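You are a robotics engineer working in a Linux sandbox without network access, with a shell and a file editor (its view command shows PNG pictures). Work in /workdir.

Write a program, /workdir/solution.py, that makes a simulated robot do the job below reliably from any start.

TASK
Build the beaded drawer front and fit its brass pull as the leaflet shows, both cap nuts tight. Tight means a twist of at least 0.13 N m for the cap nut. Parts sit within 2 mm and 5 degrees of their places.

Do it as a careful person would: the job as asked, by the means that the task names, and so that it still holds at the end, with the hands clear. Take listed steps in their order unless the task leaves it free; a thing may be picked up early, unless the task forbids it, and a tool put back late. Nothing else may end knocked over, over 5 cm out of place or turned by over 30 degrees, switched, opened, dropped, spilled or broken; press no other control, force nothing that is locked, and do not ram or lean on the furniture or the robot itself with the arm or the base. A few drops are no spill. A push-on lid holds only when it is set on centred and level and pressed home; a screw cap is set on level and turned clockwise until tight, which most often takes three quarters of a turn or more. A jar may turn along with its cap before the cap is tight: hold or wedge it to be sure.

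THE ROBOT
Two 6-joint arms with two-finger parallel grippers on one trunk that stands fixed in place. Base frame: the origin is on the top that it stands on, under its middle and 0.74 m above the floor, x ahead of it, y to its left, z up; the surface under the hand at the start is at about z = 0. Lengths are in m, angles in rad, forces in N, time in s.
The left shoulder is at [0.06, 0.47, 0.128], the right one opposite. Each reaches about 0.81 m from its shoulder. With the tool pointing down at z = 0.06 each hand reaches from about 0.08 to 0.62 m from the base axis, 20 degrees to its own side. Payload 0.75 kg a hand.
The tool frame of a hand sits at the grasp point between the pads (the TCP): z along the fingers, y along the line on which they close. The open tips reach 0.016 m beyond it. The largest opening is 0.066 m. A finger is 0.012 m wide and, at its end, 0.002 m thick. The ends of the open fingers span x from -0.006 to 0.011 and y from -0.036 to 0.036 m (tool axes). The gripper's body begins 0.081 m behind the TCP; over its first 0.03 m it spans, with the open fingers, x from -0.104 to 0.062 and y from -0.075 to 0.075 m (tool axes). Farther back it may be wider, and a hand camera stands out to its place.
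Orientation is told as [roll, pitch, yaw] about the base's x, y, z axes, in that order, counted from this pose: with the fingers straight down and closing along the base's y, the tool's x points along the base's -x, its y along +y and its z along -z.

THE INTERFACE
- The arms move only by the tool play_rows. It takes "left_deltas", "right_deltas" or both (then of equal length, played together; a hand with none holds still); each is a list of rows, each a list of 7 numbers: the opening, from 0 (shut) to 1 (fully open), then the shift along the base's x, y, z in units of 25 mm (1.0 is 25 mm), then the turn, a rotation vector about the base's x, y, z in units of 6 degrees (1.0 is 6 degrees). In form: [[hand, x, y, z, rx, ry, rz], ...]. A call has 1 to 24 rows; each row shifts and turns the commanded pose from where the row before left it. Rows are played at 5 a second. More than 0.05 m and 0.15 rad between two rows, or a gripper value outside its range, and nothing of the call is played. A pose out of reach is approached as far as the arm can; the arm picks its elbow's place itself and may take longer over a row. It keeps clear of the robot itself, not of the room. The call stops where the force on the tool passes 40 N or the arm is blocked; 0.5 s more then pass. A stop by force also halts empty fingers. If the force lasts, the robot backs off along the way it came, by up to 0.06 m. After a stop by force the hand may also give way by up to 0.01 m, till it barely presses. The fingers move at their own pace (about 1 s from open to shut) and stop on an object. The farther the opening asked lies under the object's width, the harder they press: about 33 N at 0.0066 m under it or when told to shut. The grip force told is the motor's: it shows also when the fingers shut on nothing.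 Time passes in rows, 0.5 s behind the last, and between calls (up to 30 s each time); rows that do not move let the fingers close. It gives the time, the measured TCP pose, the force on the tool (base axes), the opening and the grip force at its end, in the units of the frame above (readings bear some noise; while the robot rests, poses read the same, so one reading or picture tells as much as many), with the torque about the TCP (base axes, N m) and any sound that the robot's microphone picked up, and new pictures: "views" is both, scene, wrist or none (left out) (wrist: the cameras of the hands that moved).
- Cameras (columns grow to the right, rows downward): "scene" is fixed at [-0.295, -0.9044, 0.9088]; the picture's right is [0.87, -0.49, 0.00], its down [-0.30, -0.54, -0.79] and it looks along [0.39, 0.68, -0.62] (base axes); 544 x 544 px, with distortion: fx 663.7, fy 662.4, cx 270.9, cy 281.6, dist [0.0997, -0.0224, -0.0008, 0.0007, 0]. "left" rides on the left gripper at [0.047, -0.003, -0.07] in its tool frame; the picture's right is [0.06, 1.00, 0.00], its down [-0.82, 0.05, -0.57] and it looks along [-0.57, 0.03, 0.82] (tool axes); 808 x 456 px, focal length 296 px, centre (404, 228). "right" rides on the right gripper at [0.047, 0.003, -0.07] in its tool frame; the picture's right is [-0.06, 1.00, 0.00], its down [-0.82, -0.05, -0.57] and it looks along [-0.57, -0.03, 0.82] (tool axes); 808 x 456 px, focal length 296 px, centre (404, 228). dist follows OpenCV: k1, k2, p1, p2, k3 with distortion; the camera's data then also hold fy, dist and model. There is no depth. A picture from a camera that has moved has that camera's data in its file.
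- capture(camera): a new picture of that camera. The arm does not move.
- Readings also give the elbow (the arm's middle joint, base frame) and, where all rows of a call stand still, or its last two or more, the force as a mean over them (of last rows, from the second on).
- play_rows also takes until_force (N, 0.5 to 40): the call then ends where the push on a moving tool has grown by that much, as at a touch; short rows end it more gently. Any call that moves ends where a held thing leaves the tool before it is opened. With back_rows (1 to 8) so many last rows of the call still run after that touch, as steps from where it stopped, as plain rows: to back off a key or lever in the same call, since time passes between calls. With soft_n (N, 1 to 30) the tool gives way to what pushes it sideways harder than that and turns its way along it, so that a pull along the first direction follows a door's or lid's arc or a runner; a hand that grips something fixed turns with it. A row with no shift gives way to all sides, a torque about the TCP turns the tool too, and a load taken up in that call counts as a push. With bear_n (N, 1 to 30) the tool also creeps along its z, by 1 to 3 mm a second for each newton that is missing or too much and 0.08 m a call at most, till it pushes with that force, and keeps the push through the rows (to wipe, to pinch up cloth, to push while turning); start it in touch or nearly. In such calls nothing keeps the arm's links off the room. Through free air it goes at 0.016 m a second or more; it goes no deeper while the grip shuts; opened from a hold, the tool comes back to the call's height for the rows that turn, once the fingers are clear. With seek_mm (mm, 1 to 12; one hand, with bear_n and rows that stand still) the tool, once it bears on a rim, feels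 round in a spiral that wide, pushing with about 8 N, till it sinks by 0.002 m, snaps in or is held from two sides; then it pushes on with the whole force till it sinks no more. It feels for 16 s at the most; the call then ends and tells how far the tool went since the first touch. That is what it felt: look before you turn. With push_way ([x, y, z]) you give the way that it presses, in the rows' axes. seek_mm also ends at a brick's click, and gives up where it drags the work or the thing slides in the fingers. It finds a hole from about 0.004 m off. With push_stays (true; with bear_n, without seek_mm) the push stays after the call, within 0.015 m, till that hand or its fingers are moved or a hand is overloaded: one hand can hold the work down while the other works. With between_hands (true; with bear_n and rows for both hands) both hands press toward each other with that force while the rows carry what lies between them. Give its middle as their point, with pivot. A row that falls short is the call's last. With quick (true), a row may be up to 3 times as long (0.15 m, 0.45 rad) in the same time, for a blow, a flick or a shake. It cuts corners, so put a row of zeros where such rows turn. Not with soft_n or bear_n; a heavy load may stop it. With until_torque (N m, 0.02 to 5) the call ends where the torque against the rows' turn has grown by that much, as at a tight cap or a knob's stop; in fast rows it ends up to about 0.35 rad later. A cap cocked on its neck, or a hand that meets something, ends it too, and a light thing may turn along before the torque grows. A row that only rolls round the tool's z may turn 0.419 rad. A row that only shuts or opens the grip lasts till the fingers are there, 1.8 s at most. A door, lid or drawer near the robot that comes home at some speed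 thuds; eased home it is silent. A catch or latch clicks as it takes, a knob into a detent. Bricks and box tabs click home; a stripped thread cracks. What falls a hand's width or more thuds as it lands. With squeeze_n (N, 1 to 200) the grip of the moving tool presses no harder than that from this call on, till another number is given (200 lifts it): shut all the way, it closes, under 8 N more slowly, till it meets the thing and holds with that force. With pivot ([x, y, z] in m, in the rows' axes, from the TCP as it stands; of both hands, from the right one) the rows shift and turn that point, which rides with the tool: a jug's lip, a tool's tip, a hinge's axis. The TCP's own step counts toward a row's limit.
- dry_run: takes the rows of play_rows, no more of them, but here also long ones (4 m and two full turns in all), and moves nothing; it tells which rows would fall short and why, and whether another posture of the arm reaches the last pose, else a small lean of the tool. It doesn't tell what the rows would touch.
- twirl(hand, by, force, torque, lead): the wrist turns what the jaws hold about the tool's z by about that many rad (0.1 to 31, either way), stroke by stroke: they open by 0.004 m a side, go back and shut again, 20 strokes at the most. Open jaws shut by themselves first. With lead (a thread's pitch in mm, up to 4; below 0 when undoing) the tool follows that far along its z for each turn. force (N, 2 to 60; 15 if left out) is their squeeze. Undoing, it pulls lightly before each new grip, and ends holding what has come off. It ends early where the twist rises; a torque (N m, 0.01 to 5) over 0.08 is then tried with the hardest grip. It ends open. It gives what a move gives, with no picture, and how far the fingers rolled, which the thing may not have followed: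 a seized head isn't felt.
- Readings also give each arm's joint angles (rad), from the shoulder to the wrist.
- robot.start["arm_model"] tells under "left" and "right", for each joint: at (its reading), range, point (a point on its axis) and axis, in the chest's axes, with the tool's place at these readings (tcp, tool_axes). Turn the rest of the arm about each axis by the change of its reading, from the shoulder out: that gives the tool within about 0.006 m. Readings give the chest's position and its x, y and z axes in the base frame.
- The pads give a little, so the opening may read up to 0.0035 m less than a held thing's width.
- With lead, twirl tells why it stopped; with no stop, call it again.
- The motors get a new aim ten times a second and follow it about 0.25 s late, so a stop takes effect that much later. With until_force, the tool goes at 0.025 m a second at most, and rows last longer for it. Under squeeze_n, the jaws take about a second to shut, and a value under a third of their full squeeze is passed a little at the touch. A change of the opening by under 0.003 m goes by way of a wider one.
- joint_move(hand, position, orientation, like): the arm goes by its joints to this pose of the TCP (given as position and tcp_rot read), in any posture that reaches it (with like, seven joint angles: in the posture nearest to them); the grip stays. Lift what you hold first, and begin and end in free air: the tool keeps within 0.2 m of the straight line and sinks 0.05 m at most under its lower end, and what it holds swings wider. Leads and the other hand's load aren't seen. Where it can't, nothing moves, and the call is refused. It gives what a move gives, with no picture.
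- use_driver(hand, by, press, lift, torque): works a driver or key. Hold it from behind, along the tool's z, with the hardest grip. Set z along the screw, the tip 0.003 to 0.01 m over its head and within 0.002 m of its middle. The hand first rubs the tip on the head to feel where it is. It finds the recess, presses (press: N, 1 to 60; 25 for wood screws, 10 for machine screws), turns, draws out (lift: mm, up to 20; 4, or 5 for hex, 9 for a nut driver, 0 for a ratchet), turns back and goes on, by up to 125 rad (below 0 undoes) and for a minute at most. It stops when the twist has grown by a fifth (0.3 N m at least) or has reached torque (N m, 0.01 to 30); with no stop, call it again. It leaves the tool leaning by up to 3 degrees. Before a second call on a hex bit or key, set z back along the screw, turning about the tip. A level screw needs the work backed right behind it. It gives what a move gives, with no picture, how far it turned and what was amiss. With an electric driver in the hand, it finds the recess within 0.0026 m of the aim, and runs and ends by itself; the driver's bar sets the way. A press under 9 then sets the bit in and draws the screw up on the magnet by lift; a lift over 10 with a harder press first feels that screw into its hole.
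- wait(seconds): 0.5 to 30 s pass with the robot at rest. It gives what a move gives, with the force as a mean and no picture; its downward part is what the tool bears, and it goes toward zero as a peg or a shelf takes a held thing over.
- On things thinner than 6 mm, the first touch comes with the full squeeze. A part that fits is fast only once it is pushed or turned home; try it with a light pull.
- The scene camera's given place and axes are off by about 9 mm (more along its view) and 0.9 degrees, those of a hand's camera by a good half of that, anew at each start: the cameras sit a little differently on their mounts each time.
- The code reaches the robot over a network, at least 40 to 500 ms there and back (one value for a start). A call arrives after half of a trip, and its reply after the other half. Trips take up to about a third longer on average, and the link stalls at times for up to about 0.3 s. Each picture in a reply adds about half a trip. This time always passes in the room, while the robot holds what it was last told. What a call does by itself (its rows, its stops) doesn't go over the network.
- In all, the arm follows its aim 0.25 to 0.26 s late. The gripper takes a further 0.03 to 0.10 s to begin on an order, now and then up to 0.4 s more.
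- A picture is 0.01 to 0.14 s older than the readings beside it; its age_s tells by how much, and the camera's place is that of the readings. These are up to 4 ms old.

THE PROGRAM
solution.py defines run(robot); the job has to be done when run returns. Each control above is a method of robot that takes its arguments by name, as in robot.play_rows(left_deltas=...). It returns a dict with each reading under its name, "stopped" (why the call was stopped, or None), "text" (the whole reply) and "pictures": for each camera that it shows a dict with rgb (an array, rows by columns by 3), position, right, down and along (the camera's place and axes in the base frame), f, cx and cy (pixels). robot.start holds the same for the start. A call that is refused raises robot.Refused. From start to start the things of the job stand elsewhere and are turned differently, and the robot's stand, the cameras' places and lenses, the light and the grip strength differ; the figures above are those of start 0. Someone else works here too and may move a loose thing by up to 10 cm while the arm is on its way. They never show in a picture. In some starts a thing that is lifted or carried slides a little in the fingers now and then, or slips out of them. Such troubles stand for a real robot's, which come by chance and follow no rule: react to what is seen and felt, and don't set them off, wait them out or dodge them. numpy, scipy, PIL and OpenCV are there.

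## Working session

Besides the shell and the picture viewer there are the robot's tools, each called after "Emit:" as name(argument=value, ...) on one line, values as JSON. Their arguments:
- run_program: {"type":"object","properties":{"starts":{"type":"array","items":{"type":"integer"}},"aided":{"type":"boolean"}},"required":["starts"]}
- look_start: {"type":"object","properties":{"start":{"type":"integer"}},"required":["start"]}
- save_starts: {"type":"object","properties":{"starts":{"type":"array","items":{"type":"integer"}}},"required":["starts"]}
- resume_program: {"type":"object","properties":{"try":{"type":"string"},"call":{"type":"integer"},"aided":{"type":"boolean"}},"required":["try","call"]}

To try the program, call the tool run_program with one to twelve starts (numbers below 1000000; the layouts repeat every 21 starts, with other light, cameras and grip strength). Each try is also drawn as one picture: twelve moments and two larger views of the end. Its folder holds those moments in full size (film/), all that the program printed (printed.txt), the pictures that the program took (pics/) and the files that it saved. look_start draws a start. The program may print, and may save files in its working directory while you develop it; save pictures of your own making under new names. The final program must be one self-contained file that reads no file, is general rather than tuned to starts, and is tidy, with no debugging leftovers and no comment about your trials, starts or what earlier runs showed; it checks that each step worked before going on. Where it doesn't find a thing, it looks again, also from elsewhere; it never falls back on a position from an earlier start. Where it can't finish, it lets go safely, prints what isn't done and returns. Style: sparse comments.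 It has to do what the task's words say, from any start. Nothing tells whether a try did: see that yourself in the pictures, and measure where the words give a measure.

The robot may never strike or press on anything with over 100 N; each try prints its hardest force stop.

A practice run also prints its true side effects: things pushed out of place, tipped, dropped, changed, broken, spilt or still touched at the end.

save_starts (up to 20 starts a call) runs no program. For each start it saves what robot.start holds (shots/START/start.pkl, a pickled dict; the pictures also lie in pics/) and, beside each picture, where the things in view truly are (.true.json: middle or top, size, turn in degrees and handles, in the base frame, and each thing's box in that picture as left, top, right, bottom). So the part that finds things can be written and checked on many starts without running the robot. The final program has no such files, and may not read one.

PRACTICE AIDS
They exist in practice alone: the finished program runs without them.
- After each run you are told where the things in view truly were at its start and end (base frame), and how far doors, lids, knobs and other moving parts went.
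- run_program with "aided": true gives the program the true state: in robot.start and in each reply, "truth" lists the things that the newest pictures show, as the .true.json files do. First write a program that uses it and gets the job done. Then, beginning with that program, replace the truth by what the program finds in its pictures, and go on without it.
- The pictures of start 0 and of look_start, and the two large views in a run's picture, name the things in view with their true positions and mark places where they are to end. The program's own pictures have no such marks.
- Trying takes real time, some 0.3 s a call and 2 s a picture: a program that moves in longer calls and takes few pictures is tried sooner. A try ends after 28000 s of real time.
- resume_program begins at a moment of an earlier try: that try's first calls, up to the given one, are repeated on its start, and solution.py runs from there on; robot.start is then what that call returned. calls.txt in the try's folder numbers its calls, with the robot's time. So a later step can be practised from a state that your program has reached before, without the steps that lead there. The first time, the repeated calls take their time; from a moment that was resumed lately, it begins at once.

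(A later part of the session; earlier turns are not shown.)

```bash
cd /workdir; cat src/d_world.py; cat dev/tail.py dev/r1.py
```

```text
# ---------------------------------------------------------------- finding and following things

NEEDED = {'short frame piece': 2, 'long frame piece': 2, 'long bead': 2, 'short bead': 2,
          FOOT: 2, BAR: 1, NUT: 2}
LOOKALIKES = [FRAMES, ('long bead', 'short bead', BAR), (FOOT, NUT)]
JITTER = spread(0.1, 0.1, 0.1, 0.5, 0.5, 0.5)
TRUNK = 0.04
CELL, CORNER, CELLS = 1.5 * MM, np.array([-0.12, -0.66]), (620, 880)


def opened(mask, radius):
    """The part of a map's mask that discs of this radius cover."""
    core = cv2.distanceTransform(np.uint8(mask), cv2.DIST_L2, 3) * CELL > radius
    return cv2.distanceTransform(np.uint8(~core), cv2.DIST_L2, 3) * CELL < radius + 2 * CELL


def footprint(points):
    return cv2.convexHull(np.int32(np.round((points[:, :2] - CORNER) / CELL)))


def disc(centre, radius):
    middle = np.int32((centre - CORNER) / CELL).tolist()
    return cv2.circle(np.zeros(CELLS[::-1], np.uint8), middle, int(radius / CELL), 1, -1)


class Plan:
    """A picture laid onto a map of the table."""

    def __init__(self, view):
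        C = inv(view.pose) @ shift(*CORNER, 0.012)
        K = np.array([[view.f, 0, view.centre[0]], [0, view.f, view.centre[1]], [0, 0, 1]])
        H = K @ np.c_[C[:3, :2] * CELL, C[:3, 3]]
        yellow, light, red = view.channels()
        rows, columns = np.indices(light.shape)
        rays = view.rays(np.c_[columns.ravel(), rows.ravel()]) @ view.pose[2, :3]
        usable = (view.hidden == 0) & (rays.reshape(rows.shape) < -0.55)
        layers = np.dstack([yellow, light, red, np.float32(usable)])
        layers = cv2.warpPerspective(layers, H, CELLS, flags=cv2.INTER_LINEAR | cv2.WARP_INVERSE_MAP)
        ahead = H[2, 0] * np.arange(CELLS[0]) + H[2, 1] * np.arange(CELLS[1])[:, None] + H[2, 2] > 0.03
        self.shown = (layers[..., 3] > 0.99) & ahead
        bright = np.percentile(light[usable][::7], 70)
        warm = usable & (light > bright - 0.7)
        warm &= yellow > np.percentile(yellow[warm][::7], 85) - 0.6
        self.yellow = layers[..., 0] - np.percentile(yellow[warm][::7], 70)
        self.light = layers[..., 1] - bright
        red = layers[..., 2] - np.median(red[warm][::7])
        self.wood = self.shown & (self.yellow > -0.58) & (self.light > -1.5) & (red > -0.4)
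        self.glare = self.shown & (layers[..., 1] > -0.05)
        self.eye, self.ground = view.pose[:3, 3], self.wood | self.glare
        self.taken = np.zeros(CELLS[::-1], np.uint8)

    def onto(self, points, height):
        """Where the lines of sight through these points meet a level."""
        return self.eye + (points - self.eye) * (self.eye[2] - height) / (self.eye[2] - points[..., 2:])

    def admit(self, things, stuff):
        """Lets a part lie on or against known things, and blots out those of its own material."""
        ground = np.uint8(self.ground)
        for thing in things:
            for solid in thing.shape.solids:
                hull = footprint(self.onto(apply(thing.pose, solid.points), 0.012))
                cv2.fillConvexPoly(ground, hull, 1)
                if solid.stuff == stuff:
                    cv2.polylines(cv2.fillConvexPoly(self.taken, hull, 1), [hull], True, 1, 2)
        self.ground = ground > 0

    def masks(self, stuff):
        if stuff == BRASS:
            return [self.yellow > level for level in np.arange(-0.45, 0.75, 0.1)]
        dark = [self.light < -d for d in (0.9, 1.4, 1.9)] + [self.yellow < -d for d in (0.5, 0.65)]
        return dark + [mask & ~opened(mask & self.shown, 0.031) for mask in dark[1::2]]

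    def patches(self, stuff):
        """Boxes round the patches of this material that lie among wood: x, y, length, width, yaw."""
        for mask in self.masks(stuff):
            mask = np.uint8(mask & self.shown & (self.taken == 0))
            for contour in cv2.findContours(mask, cv2.RETR_LIST, cv2.CHAIN_APPROX_SIMPLE)[0]:
                area = -cv2.contourArea(contour, True)
                if area * CELL ** 2 < (9 * MM) ** 2:
                    continue
                middle, (a, b), angle = cv2.minAreaRect(contour)
                corners = cv2.boxPoints((middle, (a + 6, b + 6), angle))
                around = np.linspace(corners, np.roll(corners, 1, axis=0), 8).reshape(-1, 2)
                i, j = np.clip(around, 0, np.array(CELLS) - 1).astype(int).T
                if area > 0.55 * a * b and self.ground[j, i].sum() > max(6, 0.6 * self.shown[j, i].sum()):
                    yield (*(CORNER + CELL * np.array(middle)), (max(a, b) + 1) * CELL, (min(a, b) + 1) * CELL,
                           np.radians(angle + 90 * (b > a)))

    def guesses(self, shapes, level):
        """Poses that the patches suggest, as (whole, shape, x, y, yaw); a cut patch may be either end."""
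        patches = {}
        for shape in shapes:
            stuff, (length, width, height) = shape.solids[0].stuff, shape.size
            if stuff not in patches:
                patches[stuff] = list(self.patches(stuff))
            length, width = max(length, width), min(length, width)
            for x, y, a, b, yaw in patches[stuff]:
                middle = np.array([x, y, 0.012])
                middle = self.onto(middle, level(shape, *self.onto(middle, 0.03)[:2])[0] + height / 2)
                a, b = np.array([a, b]) * (self.eye[2] - middle[2]) / (self.eye[2] - 0.012)
                if 0.7 * width - 2 * MM < b < 1.15 * width + height and a < 1.08 * length + height:
                    whole = a > 0.88 * length - 3 * MM
                    ends = [0] if whole else [length - a, a - length] if a > max(0.45 * length, 0.045) else []
                    for end in ends:
                        yield whole, shape, *(middle[:2] + end / 2 * np.array([np.cos(yaw), np.sin(yaw)])), yaw

    def best_match(self, shape, region):
        """Where the map is most like a shape's dark top with wood all round it: score, x, y and yaw."""
        matches, region = [], np.ascontiguousarray(region[::4, ::4])
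        image = np.float32(self.wood) - (self.shown & ~self.wood & ~self.glare)
        image = cv2.resize(image, None, fx=0.25, fy=0.25, interpolation=cv2.INTER_AREA)
        for yaw in np.radians(np.arange(0, 180, 4)):
            dark = np.zeros((280, 280), np.uint8)
            for solid in shape.solids:
                if solid.stuff == DARK:
                    points = apply(flat(*CORNER + 140 * CELL, 0, yaw), solid.points)
                    cv2.fillConvexPoly(dark, footprint(points), 1)
            near = cv2.dilate(dark, np.ones((27, 27))) - dark
            pattern = np.float32(near / near.sum() - dark / dark.sum())
            pattern = 16 * cv2.resize(pattern, None, fx=0.25, fy=0.25, interpolation=cv2.INTER_AREA)
            _, score, _, at = cv2.minMaxLoc(cv2.filter2D(image, -1, pattern, borderType=cv2.BORDER_CONSTANT), region)
            matches.append((score, *(CORNER + 4 * CELL * np.array(at)), yaw))
        return max(matches)


def overlap(*placed):
    """The share of the smaller of two placed shapes that lies over or under the larger."""
    (small, T), (large, U) = sorted(placed, key=lambda pair: np.prod(pair[0].size[:2]))
    grid = np.array(list(itertools.product(np.linspace(-0.5, 0.5, 25), np.linspace(-0.5, 0.5, 5), [0.5]))) * small.size
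    grid = apply(T, grid)[:, :2] - apply(U, large.size * (0, 0, 0.5))[:2]
    return np.all(abs(grid @ turn(2, yaw_of(U))[:2, :2]) < large.size[:2] / 2, axis=1).mean()


def postures(kind):
    return [SHAPES[kind]] + [shape for shape in TOPPLED if shape.kind == kind]


def tumbled(shape):
    """Doubt about the pose of a part that has fallen and may lean on something."""
    length, width, _ = shape.size
    return spread(4, 4, 6, min(250, 8 / width), min(120, 9 / length), np.clip(8 / length, 60, 300))


class World:
    def __init__(self):
        self.belief = Belief()
        self.things = []
        self.front, self.needed, self.fitted = None, dict(NEEDED), []
        self.clear = np.zeros(CELLS[::-1], np.uint8)
        self.heights, self.bad_spots, self.misses = np.zeros(CELLS[::-1]), [], []

    def add(self, shape, T, covariance, parent=None):
        thing = Thing(self.belief, shape, T, covariance, parent)
        self.things.append(thing)
        return thing

    def tie(self, thing, view):
        """A thing that was placed on the table by a view shares that view's error along the table."""
        view.arm.take(view.reply)
        shared = adjoint(inv(thing.pose)) @ view.arm.camera.frame()[1] * np.array([1, 1, 0, 0, 0, 1])[:, None]
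        self.belief.rewrite(thing.index, np.eye(len(self.belief.P))[thing.index] + shared)
        view.arm.take(view.arm.reply)

    def remove(self, thing):
        self.things.remove(thing)
        self.belief.forget(thing)

    def merge(self, part, local):
        self.front.shape = self.front.shape.joined(part.shape, local)
        self.needed[part.kind] -= 1
        self.fitted.append((part.shape, local))
        self.remove(part)

    def unmerge(self, number):
        shape, local = self.fitted.pop(number)
        self.needed[shape.kind] += 1
        self.front.shape = SHAPES[FRONT]
        for other in self.fitted:
            self.front.shape = self.front.shape.joined(*other)

    def open_view(self, arm):
        """The arm's newest picture, with the camera's mount calibrated on the fingers."""
        view, fingers = View(arm.reply['pictures'][arm.side]), finger_shape(arm.width)
        T, H = self.belief.relative(arm, arm.camera)
        S = H @ self.belief.P @ H.T + 4 * JITTER
        view.held = [(t.shape, T @ t.local) for t in self.things if t.parent is arm]
        fit = view.best_fit(fingers, T, S, view.held, 16 if S[0, 0] > (2 * MM) ** 2 else 1)
        if fit.support > 0.6 and fit.seen > 30:
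            self.belief.update(H, 4 * JITTER, fit.information, fit.evidence)
        view.hide_fingers(fingers, inv(arm.camera.local))
        view.arm, view.reply, view.pose = arm, arm.reply, arm.camera.pose
        return view

    def scene(self, view, without=None):
        back = inv(view.pose)
        hands = [t.parent for t in self.things if isinstance(t.parent, Linkage) and t.parent is not view.arm]
        return ([(t.shape, back @ t.pose) for t in self.things if t is not without]
                + [(finger_shape(hand.width), back @ hand.pose) for hand in hands])

    def follow(self, view, thing, tries=1, starts=()):
        """Fits a thing where it is expected, and learns from the fit if the picture bears it out."""
        T, H = self.belief.relative(thing, view.arm.camera)
        if not view.covers(thing.shape, T):
            return Fit(np.zeros(6))
        S = H @ self.belief.P @ H.T + JITTER
        fit = view.best_fit(thing.shape, T, S, self.scene(view, thing), tries, starts)
        if fit.good:
            self.belief.update(H, JITTER, fit.information, fit.evidence)
            view.pose = view.arm.camera.pose
        return fit

    def sighting(self, view):
        """The drawer front in a view whose camera may be far from where it is read: score and pose in the view."""
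        shape, region = SHAPES[FRONT], np.ones(CELLS[::-1], np.uint8)
        if self.front:
            shape, region = self.front.shape, disc(self.front.pose[:2, 3], 0.16)
        likeness, x, y, yaw = Plan(view).best_match(shape, region)
        if likeness > (0.4 if self.front else 0.9):
            T = inv(view.pose) @ flat(x, y, 0, yaw)
            fit = view.best_fit(shape, T, spread(8, 8, 12, 40, 40, 40), view.held, 6)
            if fit.seen > 80 and fit.support > 0.7:
                return fit.seen * fit.strength ** 4, T @ expand(fit.step)
        return 0, None

    def register(self, view, T):
        """Ties the drawer front to where a view shows it."""
        T = view.pose @ T
        if self.front is None:
            self.front = self.add(SHAPES[FRONT], flat(*T[:2, 3], 0, yaw_of(T)), spread(40, 40, 0.2, 1, 1, 800))
        change = inv(self.front.pose) @ T
        if change[0, 0] < 0:
            change = change @ turn(2, np.pi)
        return self.follow(view, self.front, 1, [offset(change)]).good

    def calibrate(self, views):
        """Ties one arm's views to the drawer front, beginning with the one that shows it best."""
        arm, sightings = views[0].arm, [self.sighting(view) for view in views]
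        order = sorted(range(len(views)), key=lambda k: -sightings[k][0])
        found = sightings[order[0]][0] > 0
        for k in order if found else ():
            view, T = views[k], sightings[k][1]
            arm.take(view.reply)
            view.pose = arm.camera.pose
            if k == order[0]:
                found = self.register(view, T)
            else:
                self.follow(view, self.front, 3)
        arm.take(arm.reply)
        return found

    def on_front(self, x, y):
        return np.all(abs(apply(inv(self.front.pose), (x, y, 0))[:2]) < self.front.shape.size[:2] / 2)

    def level(self, shape, x, y):
        """Likely height of a loose thing's bottom there, and the doubt about it in mm."""
        if self.on_front(x, y):
            return 0.027, 5
        return 0.011 if shape is SHAPES[BAR] else 0.004, 3

    def rate(self, views, shape, T, P, tries):
        """Fits a guess in the views that show it best; gives its mean strength, its pose and their covariance."""
        noise, fits = spread(1.5, 1.5, 1.5, 3, 3, 3), []
        cover = [view.covers(shape, inv(view.pose) @ T) for view in views]
        for k in np.argsort(cover)[::-1][:4]:
            if cover[k] < 0.4 * max(cover) or not cover[k]:
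                break
            tries = 1 if any(f.good for f in fits) else tries
            fit = views[k].best_fit(shape, inv(views[k].pose) @ T, P + noise, self.scene(views[k]), tries)
            if fit.good:
                gain = P @ np.linalg.inv(P + noise)
                after = np.linalg.inv(np.linalg.inv(P + noise) + fit.information)
                T, P = T @ expand(gain @ fit.step), P - gain @ (P + noise - after) @ gain.T
            if fit.seen > 10:
                fits.append(fit)
                if not any(f.good for f in fits) and len(fits) > 1:
                    break
        if not any(f.good for f in fits):
            return 0.0, T, P
        strength = np.average([f.strength for f in fits], weights=[f.seen for f in fits])
        for end in (-0.5, 0.5) if shape.kind in FRAMES else ():
            steps = [view.step_at(inv(view.pose) @ T, end * shape.size[0]) for view in views]
            steps = [step for step in steps if step is not None]
            strength -= 0.25 * (np.median(steps) < 0.6) if steps else 0.12
        return strength, T, P

    def loose(self, kind):
        return [thing for thing in self.things if thing.kind == kind]

    def missing(self):
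        return [kind for kind, count in self.needed.items() if len(self.loose(kind)) < count]

    def occupied(self, shape, T, fallen=False):
        """Whether a known thing is there; a part that has fallen may lie on others."""
        middle = apply(inv(self.front.pose) @ T, shape.size * (0, 0, 0.5))
        if any(solid.distance(middle) < 0 for solid in self.front.shape.solids if solid.stuff == BRASS):
            return True
        return any(overlap((shape, T), (t.shape, t.pose)) > 0.3 * fallen for t in self.things
                   if t.parent is None and not (fallen and t.shape.solids[0].stuff != shape.solids[0].stuff))

    def offers(self, views, guesses, fallen=False):
        for _, shape, x, y, yaw in distinct(guesses):
            z, doubt = self.level(shape, x, y)
            T = flat(x, y, z, yaw)
            if np.hypot(x, abs(y) - 0.47) < 0.74 and x < 0.7 and not self.occupied(shape, T, fallen):
                P = tumbled(shape) if fallen else spread(3, 3, doubt, 1, 1, 400 if shape.size[0] < 0.03 else 30)
                yield *self.rate(views, shape, T, P, 5 if fallen or shape.kind == FOOT else 2), shape

    def accept(self, views, shape, T, P):
        thing = self.add(shape, T, 2 * P + spread(3, 3, 2, 1, 1, 50))
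        self.tie(thing, max(views, key=lambda view: view.covers(shape, inv(view.pose) @ T)))
        return thing

    def discover(self, views):
        """Adds the missing parts that stand in these views, and maps the bare wood."""
        for view in views:
            view.arm.take(view.reply)
            view.pose = view.arm.camera.pose
        for arm in {view.arm for view in views}:
            arm.take(arm.reply)
        guesses = []
        for view in views:
            plan = Plan(view)
            guesses += plan.guesses([SHAPES[kind] for kind in self.missing()], self.level)
            self.clear |= opened(plan.wood, 0.012) & plan.wood
        known, offers = len(self.things), []
        for whole in (True, False):
            wanted = [guess for guess in guesses if guess[0] == whole and guess[1].kind in self.missing()]
            for thing in self.things[known:]:
                self.remove(thing)
            offers += self.offers(views, wanted)
            for strength, T, P, shape in sorted(offers, key=lambda o: (0.45 - o[0]) * max(o[3].size[0], 0.025)):
                enough = strength > (0.6 if 'bead' in shape.kind else 0.52)
                if enough and shape.kind in self.missing() and not self.occupied(shape, T):
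                    self.accept(views, shape, T, P)
        for thing in self.things:
            hull = footprint(apply(thing.pose, thing.shape.corners))
            cv2.polylines(cv2.fillConvexPoly(self.clear, hull, 1), [hull], True, 1, 14)
        self.heights = np.minimum(0.27, 1.8 * CELL * cv2.distanceTransform(1 - self.clear, cv2.DIST_L2, 3))
        self.heights[disc(np.zeros(2), TRUNK) > 0] = 0.5

    def leads(self, views, kind, near=None):
        """Poses, the likeliest first, at which a part may have come down in any posture."""
        shapes, guesses, leads = postures(kind)[:2], [], []
        for view in views:
            plan = Plan(view)
            plan.admit([t for t in self.things if t.parent is None], shapes[0].solids[0].stuff)
            guesses += plan.guesses(shapes, self.level)

        def away(point):
            return 0 if near is None else norm(point - near[:2, 3])

        def merit(offer):
            """Spots where the hand has come up empty before are the less likely."""
            point = offer[1][:2, 3]
            return offer[0] - away(point) - 0.1 * sum(norm(point - T[:2, 3]) < 0.015 for T in self.misses)

        if near is not None:
            guesses += [(True, shape, *near[:2, 3], yaw_of(near)) for shape in shapes]
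        offers = self.offers(views, [g for g in guesses if away(g[2:4]) < 0.2], True)
        for strength, T, _, shape in sorted(offers, key=merit, reverse=True):
            T = T @ shift(z=shape.size[2] / 2)
            if strength > 0.5 and all(norm(T[:2, 3] - U[:2, 3]) > 0.015 for U in leads):
                leads.append(T)
        return leads

    def rival(self, views, shape, T, P):
        """How well a frame piece of the other length fits where this one seems to lie."""
        others = [SHAPES[kind] for kind in FRAMES if kind != shape.kind and shape.kind in FRAMES]
        return max((self.rate(views, other, T @ shift(x=end * (other.size - shape.size)[0] / 2), 4 * P, 1)[0]
                    for other in others for end in (-1, 0, 1)), default=0)

    def examine(self, views, kind, middle):
        """Tries all ways in which a part may lie about this middle, and adds it if one is borne out."""
        middle, trials, results = flat(*middle[:3, 3], yaw_of(middle)), [], []
        for shape in postures(kind):
            if 'bead' in kind:
                ways = turn(0, np.radians([0, 45] if shape in postures(kind)[:2] else []))
            else:
                ways = turn(2, np.arange(0, 2 * np.pi / len(shape.turns), np.pi / 4) if kind in (FOOT, NUT) else [0])
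            trials += [(shape, middle @ way @ shift(z=-shape.size[2] / 2)) for way in ways]
        for shape, T in trials:
            _, T, P = self.rate(views, shape, T, tumbled(shape), 4)
            strength, T, P = self.rate(views, shape, T, 4 * P, 1)
            holes = sum(view.hollowness(shape, inv(view.pose) @ T) for view in views) if kind in (FOOT, NUT) else 0
            results.append((strength + 0.03 * holes, shape, T, P))
        strength, shape, T, P = max(results, key=lambda result: result[0])
        if 'bead' in kind and T[2, 2] < np.sqrt(0.5):
            # it is rolled so far that its other pair of sides is the one to grip
            middle, shape = T @ shift(z=shape.size[2] / 2), postures(kind)[shape is SHAPES[kind]]
            ways = middle @ turn(0, np.radians([-90, 90])) @ shift(z=-shape.size[2] / 2)
            T = ways[ways[:, 2, 2].argmax()]
        note('  examine', kind, postures(kind).index(shape), '%.2f' % strength, T[:3, 3] * 1e3, 'lean %.0f' % np.degrees(np.arccos(T[2, 2])))
        if strength > max(0.66, self.rival(views, shape, T, P)) and not self.occupied(shape, T, True):
            part = self.accept(views, shape, T, P + spread(0, 0, 0, 60, 0, 0))
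            part.may_be_inverted = 'bead' in kind
            return part


def distinct(guesses):
    kept = []
    for guess in guesses:
        _, shape, x, y, yaw = guess
        period = 2 * np.pi / len(shape.turns)
        if not any(g[1] is shape and np.hypot(g[2] - x, g[3] - y) < 7 * MM and abs(wrap(g[4] - yaw, period)) < 0.8
                   for g in kept):
            kept.append(guess)
    return kept



import pickle as _pk, time as _tm, os as _os, copy as _copy, traceback as _tb
class Rec:
    def __init__(s,r,n=0):
        s._r=r; s.start=r.start; s.Refused=r.Refused; s._f=open('log.pk','wb'); s.n=n; s._put('start',{},r.start); s.n=n
    def _put(s,name,kw,out):
        o=dict(out); o['pictures']={h:{**{k:v for k,v in p.items() if k!='rgb'},'png':cv2.imencode('.png',p['rgb'],[cv2.IMWRITE_PNG_COMPRESSION,1])[1]} for h,p in out.get('pictures',{}).items()}
        _pk.dump(dict(name=name,kw=kw,out=o,n=s.n),s._f); s._f.flush(); s.t=out.get('t',getattr(s,'t',0))
    def __getattr__(s,name):
        def f(**kw):
            out=getattr(s._r,name)(**kw); s.n+=1; s._put(name,kw,out); out['n']=s.n
            if name=='dry_run' or 'as far as' in out['text']: note(s.n,'   GUARD',name,[l for l in out['text'].split('\n') if 'row' in l][0][:110])
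            if out.get('stopped'): note(s.n,'   STOP',name,out['stopped'])
            return out
        return f
_lf=None
def note(*a):
    global _lf
    _lf=_lf or open('notes.txt','w')
    with np.printoptions(precision=1,suppress=True,linewidth=200): print(*a,file=_lf,flush=True)
_ALL=lambda:{**SHAPES,**{'T%d'%k:v for k,v in enumerate(TOPPLED)}}
_KL=('Job','World','Belief','Thing','Arm','Shape','Solid','Place')
class _P(_pk.Pickler):
    def persistent_id(s,o):
        if isinstance(o,Rec): return 'robot'
        if isinstance(o,type) and o.__name__ in _KL: return o.__name__
        if isinstance(o,dict) and 'pictures' in o: return 'reply'
        if isinstance(o,View): return 'none'
        if isinstance(o,Shape): return next(('S:'+k for k,v in _ALL().items() if v is o),None)
def _load(f,robot):
    class U(_pk.Unpickler):
        def persistent_load(s,k): return robot if k=='robot' else robot.start if k=='reply' else None if k=='none' else _ALL()[k[2:]] if k[:2]=='S:' else globals()[k]
    return U(open(f,'rb')).load()
def checkpoint(job):
    r=job.arms[0].robot
    _os.makedirs('ck',exist_ok=True)
    with open('ck/%d_%.2f.pk'%(r.n,r.t),'wb') as f: _P(f).dump(job)
    if r.n<40: note(*['%s %s;'%(t.kind,(t.pose[:2,3]*1e3).round().astype(int)) for t in job.world.things])
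    note(r.n,'t %.0f cpu %.0f'%(r.t,_tm.process_time()),'-----')
_fl=None
_follow=World.follow
def _follow2(self,view,thing,*a,**k):
    global _fl
    T,H=self.belief.relative(thing,view.arm.camera); S=H@self.belief.P@H.T+JITTER; scene=self.scene(view,thing)
    fit=_follow(self,view,thing,*a,**k)
    _fl=_fl or open('fits.pk','wb')
    raw=lambda sh:([(s.points.astype(np.float32),s.stuff) for s in sh.solids],sh.kind)
    nm=lambda sh:next((k for k,v in _ALL().items() if v is sh),None) or raw(sh)
    if fit.seen: _pk.dump(dict(n=view.reply.get('n',0),side=view.arm.side,kind=thing.kind,held=thing.parent is view.arm,shape=nm(thing.shape),T=T,S=S,scene=[(nm(s),U) for s,U in scene],step=fit.step,seen=fit.seen,support=fit.support,strength=fit.strength,good=fit.good,width=view.arm.width,mount=view.arm.camera.local,pose=view.pose),_fl); _fl.flush()
    return fit
World.follow=_follow2
def _job(robot):
    import glob
    if robot.start['t']>0:
        S=_os.getcwd().split('start')[-1].split('_')[0]
        c=[(abs(float(f.split('_')[-1][:-3])-robot.start['t']),-_os.path.getmtime(f),f) for f in glob.glob('/workdir/runs/*_start%s/ck/*.pk'%S)]
        f=min(c,key=lambda x:(round(x[0],1),x[1]))[2]
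        rec=Rec(robot,int(f.split('/')[-1].split('_')[0])); note('resume',f,robot.start['t'])
        job=_load(f,rec)
        for t in job.world.things: t.shape=Shape(FRONT,t.shape.solids) if t.kind==FRONT else t.shape if hasattr(t.shape,'rings') else SHAPES[t.kind]
        job.world.misses=getattr(job.world,'misses',[]); [setattr(t,'may_be_inverted',getattr(t,'may_be_inverted',False)) for t in job.world.things]; job.attempts=getattr(job,'attempts',0); job.world.bad_spots=getattr(job.world,'bad_spots',[]); job.last_seen={k:v for k,v in job.last_seen.items() if v.shape==(4,4)}
        job.upset=False; job.second_goes=getattr(job,'second_goes',0)
        if not hasattr(job.world,'fitted'):
            left={k:p for k,p,_ in job.steps}
            job.world.fitted=[(SHAPES[k],T) for k,pl,z,yaw,_ in STEPS for T in [flat(x*MM,y*MM,z*MM,np.radians(yaw)) for x,y in pl] if not any(norm(T-U)<1e-6 for U in left.get(k,[]))]
        return job
    return Job(Rec(robot))
def truth(job,arm,*names):
    arm.play([arm.aim],True)
    T=arm.reply.get('truth') or []
    T=T['things'] if isinstance(T,dict) else T
    df=next(t for t in T if t['name']=='drawer front'); B=inv(flat(*df['centre'][:2],0,np.radians(df['yaw'])))
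    note('  TRUE',*[(t['name'][:7],(apply(B,t['centre'])*1e3).round(1).tolist(),round(float(wrap(t['yaw']-df['yaw'],180)),1),t.get('tilt'),t.get('foot_top_z')) for t in T if t['name'] in names and norm(apply(B,t['centre'])[:2])<.14])
def run(robot):
    try:
        job=_job(robot); job.work(); job.finish()
    except Exception as e:
        note(_tb.format_exc()); print('FAIL',repr(e)[:100])
```

```bash
cd /workdir; cat src/c_view.py
```

```text
# ---------------------------------------------------------------- fitting outlines to a picture

LINEAR = ((np.arange(256) / 255) ** 2.2).astype(np.float32)
NOISE = np.random.default_rng(0).standard_normal((600, 6))
NOISE[0] = 0
# bands of a bead's section that are flat at its base and curved at its top: the way they face,
# their points in mm from the middle, and the least change of lightness across them if curved
BEAD_BANDS = [((0, 0, 1), [(0, y, 10.8) for y in (-2.2, -1, 0, 1, 2.2)], 0.3),
              ((0, 1, 0), [(0, 4.3, z) for z in (5, 6.5, 7.5, 8.5)], 0.12),
              ((0, -1, 0), [(0, -4.3, z) for z in (5, 6.5, 7.5, 8.5)], 0.12)]


def expected_contrast(inside, outside):
    """Weights for the steps in yellowness and in lightness across an edge: with their signs, then without."""
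    if STEEL in (inside, outside) and {inside, outside} <= {STEEL, DARK}:
        return 0, 0, 2.5, 2.0
    if inside == BRASS and outside < BRASS:
        return -1.0, 0, 2.3, 1.0
    step = YELLOWNESS[outside] - YELLOWNESS[inside]
    yellow, light = 3.3 * np.sign(step) * (abs(step) > 0.2), 0.8 * ((inside >= DARK) - (outside >= DARK))
    return yellow, light, 0, 0 if light else 0.7 if yellow else 2.5


CONTRAST = np.array([[expected_contrast(i, o) for o in range(8)] for i in range(8)])


class Fit:
    """seen: edge points in view; support: the share of them that the picture bears out."""

    def __init__(self, step, information=None, evidence=None, seen=0.0, support=0.0, strength=0.0):
        self.step, self.information, self.evidence = step, information, evidence
        self.seen, self.support, self.strength = seen, support, strength
        self.good = seen >= 15 and support > 0.55


class View:
    """One picture of a hand camera. Poses here are in the camera's frame."""

    def __init__(self, picture):
        self.f = picture['f']
        self.centre = np.array([picture['cx'], picture['cy']]) - 0.5
        self.rgb = np.ascontiguousarray(picture['rgb'], np.uint8)
        self.features = np.dstack(self.channels()[:2])
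        self.hide([])

    def channels(self):
        """Yellowness, lightness and redness."""
        red, green, blue = cv2.split(np.log(cv2.GaussianBlur(cv2.LUT(self.rgb, LINEAR), (0, 0), 0.7) + 0.006))
        return green - blue, green, red - green

    def lightness(self, pixels):
        return self.sample(self.features, pixels)[..., 1]

    def hide(self, polygons):
        self.hidden = np.ones(self.rgb.shape[:2], np.uint8)
        self.hidden[1:-1, 1:-1] = 0
        for polygon in polygons:
            cv2.fillConvexPoly(self.hidden, cv2.convexHull(np.int32(np.round(polygon))), 1)
        self.buried = cv2.erode(self.hidden, np.ones((25, 25), np.uint8))
        self.hidden = cv2.dilate(self.hidden, np.ones((3, 3), np.uint8))

    def hide_fingers(self, shape, T):
        rows, columns = self.hidden.shape
        parts = [self.project(apply(T, s.points)) for s in shape.solids]
        skirts = []
        for wedge, knuckle in zip(parts[:2], parts[2:]):
            border = 0 if knuckle[:, 0].mean() < self.centre[0] else columns
            skirts.append(np.vstack([knuckle, wedge[4:], [(border, 0.78 * rows), (border, rows)]]))
        self.hide(parts + skirts)

    def project(self, points):
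        return points[..., :2] / np.maximum(points[..., 2:], 0.005) * self.f + self.centre

    def rays(self, pixels):
        return np.c_[(pixels - self.centre) / self.f, np.ones(len(pixels))]

    def sample(self, image, pixels, outside=0):
        return cv2.remap(image, np.float32(pixels), None, cv2.INTER_LINEAR,
                         borderMode=cv2.BORDER_CONSTANT, borderValue=outside)

    def cast(self, scene, pixels):
        rays = self.rays(pixels)
        depth, stuff = np.full(len(rays), np.inf), np.full(len(rays), GROUND)
        for shape, T in scene:
            eye, local = inv(T)[:3, 3], rays @ T[:3, :3]
            for solid in shape.solids:
                t = solid.hit(eye, local)
                stuff[t < depth] = solid.stuff
                depth = np.minimum(depth, t)
        return depth, stuff

    def segments(self, shape, T):
        """Silhouettes, creases and rims: their ends, a point on the inner side, their material,
        whether they are silhouettes, and how far the eye is off the plane of a side that they border."""
        eye, found = inv(T)[:3, 3], []
        for solid in shape.solids:
            off = solid.planes @ np.r_[eye, 1]
            facing = (off > 0)[solid.edges[:, 2:]].sum(1)
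            side = np.where((off > 0) & (abs(solid.planes[:, 2]) < 0.5), off, np.inf)[solid.edges[:, 2:]].min(1)
            pick = np.flatnonzero((facing == 1) | (facing == 2) & solid.sharp & (solid.stuff < FINGER))
            ends = solid.points[solid.edges[pick, :2]]
            found.append((ends[:, 0], ends[:, 1], np.tile(solid.centre, (len(pick), 1)),
                          np.full(len(pick), solid.stuff), facing[pick] == 1, side[pick]))
        for ring in shape.rings:
            found.append((ring[:-1], ring[1:], np.tile(ring[1:].mean(0), (16, 1)),
                          np.full(16, shape.solids[0].stuff), np.zeros(16, bool), np.full(16, np.inf)))
        return [np.concatenate(column) for column in zip(*found)]

    def edge_points(self, shape, T, scene):
        """Points on the visible edges, with the contrast that each should show."""
        a, b, inner, stuff, outer, side = self.segments(shape, T)
        A, B = apply(T, a), apply(T, b)
        length = norm(A - B, axis=1) * self.f / np.maximum(0.09, (A[:, 2] + B[:, 2]) / 2)
        along = np.cumsum(length)
        marks = np.arange(0.5, along[-1], 2.0)
        line = np.searchsorted(along, marks)
        points = b[line] + (a - b)[line] * ((along[line] - marks) / length[line])[:, None]
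        P = apply(T, points)
        pixels = self.project(P)
        shown = (P[:, 2] > 0.03) & np.all(abs(pixels - self.centre) < self.centre + 20, axis=1)
        if shown.any():
            shown[shown] = self.sample(self.buried, pixels[None, shown])[0] == 0
        long = (norm(a - b, axis=1) > 0.04)[line]
        keep = np.concatenate([group[::1 + len(group) // 220]
                               for group in (np.flatnonzero(shown & long), np.flatnonzero(shown & ~long))])
        points, P, pixels, line = points[keep], P[keep], pixels[keep], line[keep]
        normal = np.cross(A, B)
        normal = (normal * -np.sign((normal * apply(T, inner)).sum(1, keepdims=True)))[line, :2]
        normal /= norm(normal, axis=1, keepdims=True) + 1e-12
        offsets = np.concatenate([pixels, pixels + 2.5 * normal, pixels - 2.5 * normal])
        depth, seen = (v.reshape(3, -1) for v in self.cast([(shape, T), *scene], offsets))
        inside, outside = stuff[line], seen[1]
        contrast = CONTRAST[inside, outside]
        strong = outer[line] & (contrast[:, :2] != 0).any(1)
        # seen at a slant, the side of a dark piece mirrors the wood: the colour changes at its top, not at its foot
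        mirror = (inside == DARK) & (side[line] < 0.4 * norm(P, axis=1)) & (outside != BRASS)
        top, foot = mirror & ~outer[line], mirror & strong
        contrast[top], strong[top] = (3.3, 0, 0, 0.7), True
        ok = (depth[0] > P[:, 2] - 1.2 * MM) & (seen[2] == inside) & ~foot
        ok &= (inside != KNUCKLE) & (outside < FINGER) & (strong | (inside != FINGER))
        return points[ok], normal[ok], contrast[ok], line[ok], strong[ok]

    def motion(self, points, normal, T):
        P = apply(T, points)
        g = self.f / P[:, 2:] * np.c_[normal, -(normal * P[:, :2]).sum(1) / P[:, 2]] @ T[:3, :3]
        return self.project(P), np.c_[g, np.cross(points, g)]

    def profiles(self, pixels, normal, contrast, reach):
        """Edge strength at each half pixel from -reach to reach along the normals."""
        t = np.arange(-2 * reach - 3, 2 * reach + 4) / 2
        grid = pixels[:, None] + normal[:, None] * t[:, None]
        values, hidden = self.sample(self.features, grid), self.sample(self.hidden, grid, 1) > 0
        step = values[:, 6:] - values[:, :-6]
        strength = (step * contrast[:, None, :2] + abs(step) * contrast[:, None, 2:]).sum(2)
        hidden = hidden[:, 6:] | hidden[:, :-6]
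        return np.where(hidden, 0, strength), hidden

    def locate(self, pixels, normal, at):
        """Refines edge positions on the linear colours, where blur is even on both sides."""
        t, linear = np.arange(-4, 5) / 2, cv2.LUT(self.rgb, LINEAR)
        for _ in range(2):
            colour = self.sample(linear, pixels[:, None] + normal[:, None] * (at[:, None] + t)[..., None])
            low, high = colour[:, 0], colour[:, -1]
            weight = (high - low) / (high + low + 0.01) ** 2
            rise = ((colour - low[:, None]) * weight[:, None]).sum(2)
            share = np.clip(rise / (rise[:, -1:] + 1e-9), 0, 1)
            at = at + np.clip(2.25 - share.sum(1) / 2, -1, 1)
        return at

    def looks(self, pixels, normal):
        """How sharp each edge is, unlike grain or shade, and how much yellower its inner side is."""
        across = self.sample(self.features, pixels[:, None] + normal[:, None] * np.arange(-8, 6)[:, None])
        bend = abs(across[:, 6:] - 2 * across[:, 4:-2] + across[:, 2:-4]) @ (1, 4)
        inner = across[:, :8] - across[:, 10:13].mean(1, keepdims=True)
        gain = (inner[..., 0] + 0.3 * np.maximum(inner[..., 1], 0)).max(1)
        return np.tanh(bend[:, 1:].max(1)), np.tanh(5 * np.maximum(gain, 0))

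    def roundness(self, shape, T):
        """Positive if the shading says that a bead's round side is where this pose has it."""
        T = T @ shape.upright
        eye, total = inv(T)[:3, 3], 0.0
        along = np.linspace(-0.46, 0.46, 50)[:, None, None] * (shape.size[0], 0, 0)
        for end, (normal, section, least) in itertools.product((1, -1), BEAD_BANDS):
            points = along + (np.array(section) * (0, 1, end) + (0, 0, 11)) * MM
            sight, pixels = eye - points[:, 0], self.project(apply(T, points))
            facing = sight * (0, 1, end) @ normal > 0.55 * norm(sight, axis=1)
            shown = facing & ~self.sample(self.hidden, pixels, 1).any(1)
            total += end * np.tanh(np.ptp(self.lightness(pixels), axis=1)[shown] / least - 1).sum()
        return total

    def hollowness(self, shape, T):
        """How clearly the picture shows each hole that faces the camera, from -1 to 1, summed."""
        total, shifts = 0.0, np.array(list(itertools.product(np.arange(-2, 2.1, 0.5), repeat=2)))
        for ring in shape.rings:
            ring = apply(T, ring[1:])
            middle = ring.mean(0)
            outward = middle - apply(T, shape.solids[0].centre)
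            facing = -outward @ middle / norm(outward) / norm(middle)
            if facing > 0.25 and not self.sample(self.hidden, self.project(ring)[None], 1).any():
                inner, outer = (self.lightness(shifts[:, None] + self.project(middle + f * (ring - middle)))
                                for f in (0.7, 1.3))
                total += facing * np.tanh(np.median(outer - inner, axis=1).max() / 0.15 - 1)
        return total

    def step_at(self, T, x):
        """How much lighter it is beyond this end of a frame piece than on it, if the view shows that."""
        P = apply(T, [[(x + np.sign(x) * beyond * MM, y * MM, z * MM) for y in (-12, -6, 6, 12)]
                      for beyond, z in ((-9, 14), (9, 0), (14, 0))])
        pixels = self.project(P)
        if P[..., 2].min() > 0.03 and norm(P[0, 0]) < 0.42 and not self.sample(self.hidden, pixels, 1).any():
            light = np.median(self.lightness(pixels), axis=1)
            return light[1:].max() - light[0]

    def search(self, edges, T, step, S, scale):
        """Best of many poses drawn from the prior, in ever smaller clouds."""
        points, normal, contrast, _, strong = edges
        pixels, J = self.motion(points, normal, T @ expand(step))
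        root, stiffness = np.linalg.cholesky(S), np.linalg.inv(S)
        sway = np.sqrt(np.mean(np.square(J @ root).sum(1))) * scale
        reach = int(np.clip(3.5 * sway + 2, 4, 60))
        strength, hidden = self.profiles(pixels, normal, contrast, reach)
        votes = np.float32(np.where(hidden, 0.2, np.tanh(strength)))
        weight = np.where(strong, 1, 0.5) * min(1, 80 / len(points))
        move = np.zeros(6)
        while True:
            span = 2 * int(sway / 2) + 1
            soft = cv2.blur(cv2.dilate(votes, np.ones((1, span), np.uint8)), (span, 1))
            tries = move + 1.2 * scale * NOISE @ root.T
            at = np.clip(np.rint(2 * (tries @ J.T + reach)).astype(int), 0, 4 * reach)
            total = step + tries
            score = soft[np.arange(len(points)), at] @ weight - 0.5 * (total @ stiffness * total).sum(1)
            move = tries[score.argmax()]
            sway, scale = sway / 2, scale / 2
            if sway < 0.6:
                return step + move

    def covers(self, shape, T):
        """How well a pose is shown: the share of it in view, over its distance."""
        P = apply(T, np.linspace(shape.corners, shape.corners[::-1], 7).reshape(-1, 3))
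        shown = (self.sample(self.hidden, self.project(P)[None], 1)[0] == 0) & (P[:, 2] > 0.03)
        return shown.mean() / norm(T[:3, 3]) if norm(T[:3, 3]) < 0.6 else 0.0

    def best_fit(self, shape, T, S, scene, tries, starts=()):
        starts = [*starts, *NOISE[:tries] @ np.linalg.cholesky(S).T]
        return max((self.fit(shape, T, S, scene, start) for start in starts),
                   key=lambda fit: fit.strength * min(fit.seen, 40))

    def fit(self, shape, T, S, scene, step):
        """Most likely correction of the pose T, whose error has the covariance S."""
        stiffness = np.linalg.inv(S)
        for scale in (1.0, 0.4, None):
            edges = self.edge_points(shape, T @ expand(step), scene)
            if len(edges[0]) < 10:
                return Fit(step)
            if scale:
                step = self.search(edges, T, step, S, scale)
        points, normal, contrast, line, strong = edges
        rows, rounded = np.arange(len(points)), 'bead' in shape.kind
        for tolerance in (2.0, 1.2, 0.8):
            pixels, J = self.motion(points, normal, T @ expand(step))
            strength, hidden = self.profiles(pixels, normal, contrast, 4)
            t = np.arange(-8, 9) / 2
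            peak = (strength / (1 + (t / (2 * tolerance)) ** 2)).argmax(1)
            visible = ~hidden[:, 5:12].any(1)
            found = visible & (strength[rows, peak] > 0.35)
            miss = self.locate(pixels, normal, t[peak])
            # the last unknown is how far blur and glare make the outline swell
            J = np.c_[J, strong]
            prior = np.zeros((7, 7))
            prior[:6, :6], prior[6, 6] = stiffness, 1 / (1.5 if rounded else 0.3) ** 2
            variance = (0.5 ** 2 + np.bincount(line, found)[line] * 0.25 ** 2) * np.where(strong, 1, 3)
            change = np.zeros(7)
            for _ in range(3):
                weight = found / variance / (1 + ((miss - J @ change) / tolerance) ** 2) ** 2
                information = J.T @ (J * weight[:, None])
                change = np.linalg.solve(information + prior, J.T @ (weight * miss) - prior @ np.r_[step, 0])
            step = step + change[:6]
        swell = information[6, 6] + prior[6, 6]
        information = information[:6, :6] - np.outer(information[:6, 6], information[6, :6]) / swell
        crisp, golden = self.looks(pixels + normal * (J @ change)[:, None], normal)
        agree = found & (abs(miss - J @ change) < 1.5) & ((crisp > 0.45) | ~strong)
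        count = visible * np.where(strong, 1, 0.3)
        share = count / max(count.sum(), 1)
        merit = agree * np.tanh(strength[rows, peak])
        if shape.solids[0].stuff == BRASS:
            snug = 0.6 + 0.4 * agree if rounded else 0.3 + 0.7 * found * np.exp(-((miss - J @ change) / 1.0) ** 2)
            merit = np.where(strong, crisp * golden * snug, merit)
        return Fit(step, information, (information + stiffness) @ step, count.sum(), share @ agree, share @ merit)
```

```bash
cd /workdir; cat dev/nt.sh; grep -n "" runs/034_start267/notes.txt | sed -n '/77[0-9] /,$p' | tail -90 | cut -c1-170
```

```text
#!/bin/bash
# notes of the newest run of a start, from call $2 on, $3 lines
r=$(ls -d /workdir/runs/*_start$1 | tail -1)
awk -v a=${2:-0} '/^[0-9]+ /{if($1>=a)p=1} p' $r/notes.txt | grep -v '^  File\|^    ' | sed 's/  */ /g; s/\[ /[/g; s/frame piece/fr/' | cut -c1-${4:-150} | head -${3:-60}
383:  placed True [ -0.3  -0.7   1.8 -16.6   1.    0. ] 0.7 2.0
384:733 t 1748 cpu 117 -----
385:733 pick cap nut right cost 4.2 [ 253.3 -246.7    6.5] tilt -10 x -3 
386:  grasp [-0.7  0.  -1.4 -0.6 -5.  -0.2]
387:744   put False [186.2  27.4  26.4] w 19.8
388:  look 0.86 0.92 [-1.9  0.2  7.9]
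389:  look 0.96 0.75 [-1.9  0.2  8.1]
390:  down [ 0.7  1.1 -0.1]
391:753 t 1798 cpu 118 -----
392:753 pick cap nut left cost 0.0 [185.7  27.9  27.6] tilt 0 x -3 
393:  grasp [-0.2 -0.  -0.1  0.2 -1.5 -0. ]
394:765   put True [240.2 120.7  54.1] w 19.6
395:767    STOP play_rows stopped in row 11 (left hand): the held thing left the tool; the commanded pose is now the measured one
396:767 TROUBLE stopped in row 11 (left hand): the held thing left the tool; the commanded pose is now the measured one 
397:776 t 1848 cpu 119 -----
398:  examine cap nut 2 0.88 [198.7  98.8  25.8] lean 18
399:788 pick cap nut right cost 4.8 [198.7  98.8  25.8] tilt -25 x 0 TOPPLED
400:  grasp [-0.1 -0.   1.7 -0.5  0.4 -0.3]
401:801   put True [ 369.6 -134.2   10. ] w 18.5
402:  look 0.72 0.89 [1.  0.3 2. ]
403:  look 0.75 0.69 [1.1 0.3 1.7]
404:  down [-2.2  4.5  7.2]
405:808 TROUBLE the cap nut does not come to rest 
406:816 t 1957 cpu 125 -----
407:816   put True [ 268.9 -129.4   10.1] w 18.5
408:  look 0.63 0.00 [ 0.8  0.2 -1.2]
409:  look 0.65 0.00 [ 0.8  0.2 -1.5]
410:  down [3.2 2.6 8.4]
411:826 TROUBLE the cap nut does not come to rest 
412:834 t 1998 cpu 126 -----
413:834   put False [183.3  36.5  26.5] w 18.5
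414:  look 0.67 0.86 [ 0.3  0.2 -2.1]
415:  look 0.73 0.70 [ 0.4  0.2 -1.7]
416:841    GUARD play_rows right hand out of reach, approached as far as the arm can: row 5 (row 5: the arm would meet the robot's body; 
417:  down [-0.4  4.5  8.1]
418:841 TROUBLE the cap nut does not come to rest 
419:849 t 2032 cpu 128 -----
420:849   put False [139.7 158.9  26.2] w 18.5
421:  look 0.69 0.98 [ 0.3  0.2 -1.9]
422:  look 0.70 0.92 [ 0.3  0.2 -2.3]
423:  down [1.1 7.4 8.2]
424:860 TROUBLE the cap nut does not come to rest 
425:868 t 2073 cpu 131 -----
426:868   put False [ 349.3 -191.     0. ] w 18.5
427:  look 0.71 0.00 [ 0.2  0.2 -1.6]
428:  look 0.73 0.00 [ 0.1  0.2 -1.5]
429:878    STOP play_rows stopped in row 5 (right hand): the force on the tool passed its limit at 40 N (the readings are from after the stop); the commanded pose is now 
430:878 TROUBLE stopped in row 5 (right hand): the force on the tool passed its limit at 40 N (the readings are from after the stop); the commanded pose is now the measur
431:886 t 2106 cpu 133 -----
432:886   put False [ 349.3 -191.     0. ] w 18.3
433:  look 0.77 0.00 [ 0.2  0.1 -1.1]
434:  look 0.71 0.00 [ 0.3  0.1 -1.1]
435:895    STOP play_rows stopped in row 5 (right hand): the force on the tool passed its limit at 40 N (the readings are from after the stop); the commanded pose is now 
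436:895 TROUBLE stopped in row 5 (right hand): the force on the tool passed its limit at 40 N (the readings are from after the stop); the commanded pose is now the measur
437:903 t 2132 cpu 135 -----
438:903   put False [ 349.3 -191.     0. ] w 18.5
439:  look 0.71 0.00 [ 0.4  0.1 -0.9]
440:  look 0.73 0.00 [ 0.4  0.1 -0.7]
441:907    STOP play_rows stopped in row 6 (right hand): the force on the tool passed its limit at 40 N (the readings are from after the stop); the commanded pose is now 
442:907 TROUBLE stopped in row 6 (right hand): the force on the tool passed its limit at 40 N (the readings are from after the stop); the commanded pose is now the measur
443:915 t 2151 cpu 138 -----
444:915   put False [ 349.3 -191.     0. ] w 18.5
445:  look 0.66 0.00 [ 0.3  0.1 -1.9]
446:  look 0.57 0.00 [ 0.2  0.1 -2. ]
447:923    STOP play_rows stopped in row 2 (right hand): the force on the tool passed its limit at 40 N (the readings are from after the stop); the commanded pose is now 
448:923 TROUBLE stopped in row 2 (right hand): the force on the tool passed its limit at 40 N (the readings are from after the stop); the commanded pose is now the measur
449:931 t 2176 cpu 140 -----
450:931   put False [ 349.3 -191.     0. ] w 18.3
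451:  look 0.68 0.00 [ 0.4  0.1 -2.3]
452:  look 0.66 0.00 [ 0.3  0.1 -2.2]
453:935    STOP play_rows stopped in row 6 (right hand): the force on the tool passed its limit at 40 N (the readings are from after the stop); the commanded pose is now 
454:935 TROUBLE stopped in row 6 (right hand): the force on the tool passed its limit at 40 N (the readings are from after the stop); the commanded pose is now the measur
455:943 t 2195 cpu 142 -----
456:943   put False [ 349.3 -191.     0. ] w 18.3
457:  look 0.74 0.00 [1.  0.1 0.4]
458:  look 0.88 0.00 [1.3 0.1 2.1]
459:950    STOP play_rows stopped in row 3 (right hand): the force on the tool passed its limit at 40 N (the readings are from after the stop); the commanded pose is now 
460:950 TROUBLE stopped in row 3 (right hand): the force on the tool passed its limit at 40 N (the readings are from after the stop); the commanded pose is now the measur
461:958 t 2220 cpu 145 -----
462:958   put False [ 285.5 -160.7    0. ] w 18.7
463:  look 1.00 0.00 [2.8 0.1 2.7]
464:  look 0.98 0.00 [2.8 0.1 3. ]
465:967    STOP play_rows stopped in row 5 (right hand): the force on the tool passed its limit at 40 N (the readings are from after the stop); the commanded pose is now 
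466:967 TROUBLE stopped in row 5 (right hand): the force on the tool passed its limit at 40 N (the readings are from after the stop); the commanded pose is now the measur
467:975 t 2246 cpu 147 -----
468:975   put False [ 128.  -195.6    0. ] w 18.4
469:  look 0.89 0.00 [2.  0.1 6. ]
470:  look 0.84 0.00 [1.9 0.1 6.2]
471:  down [-0.1  0.2 -2.8]
472:988 t 2273 cpu 149 -----
```

```bash
cd /workdir; ls runs/034_start267 runs/034_start267/ck | head -70; cat dev/show.py
```

```text
runs/034_start267:
calls.txt
ck
film
film.png
fits.pk
log.pk
notes.txt
pics
printed.txt
solution.py

runs/034_start267/ck:
0_0.00.pk
126_335.70.pk
133_349.90.pk
205_515.60.pk
252_609.10.pk
260_625.20.pk
27_101.80.pk
320_777.90.pk
341_822.10.pk
362_872.20.pk
385_925.60.pk
427_1018.90.pk
449_1072.20.pk
472_1136.40.pk
499_1199.50.pk
526_1266.00.pk
552_1334.80.pk
578_1393.90.pk
599_1450.50.pk
626_1521.80.pk
645_1571.50.pk
733_1748.00.pk
753_1798.10.pk
776_1848.10.pk
816_1957.40.pk
834_1997.80.pk
83_247.60.pk
849_2031.80.pk
868_2072.70.pk
886_2105.80.pk
903_2132.00.pk
915_2151.40.pk
931_2176.00.pk
943_2195.40.pk
958_2219.60.pk
975_2246.20.pk
988_2272.70.pk
exec(open('/workdir/dev/off.py').read())
run=getrun(sys.argv[1]); L=loadpk(run,False); F=loadfits(run)
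opt=dict(a.split('=') for a in sys.argv[2:] if '=' in a); want=[]
for a in sys.argv[2:]:
    if '=' not in a: want+=list(range(int(a.split('-')[0]),int(a.split('-')[-1])+1))
ims=[]; sc=float(opt.get('s',.6)); x0,x1,y0,y1=map(int,opt.get('c','0,808,0,456').split(','))
for n in sorted({f['n'] for f in F}&set(want)):
    fs=[f for f in F if f['n']==n]; v=viewof(L,fs[0]); z=max(1,sc); img=cv2.resize(v.rgb[...,::-1],None,fx=z,fy=z,interpolation=cv2.INTER_CUBIC); txt=str(n)
    for f in fs:
        if 'raw' not in opt: overlay(v,v.rgb,[(mkshape(f['shape']),f['T']@expand(f['step']))],[(mkshape(s),U) for s,U in f['scene']],z,(0,255,0) if f['good'] else (0,0,255),img)
        txt+=' %s %.0f/%.2f'%(''.join(w[0] for w in f['kind'].split()),f['seen'],f['support'])
    img=img[int(y0*z):int(y1*z),int(x0*z):int(x1*z)].copy()
    cv2.putText(img,txt,(5,img.shape[0]-8),0,.8,(255,255,0),2); ims.append(img)
mont(ims,min(len(ims),int(opt.get('n',3))),'/workdir/tmp/a.png',min(1,sc))
```

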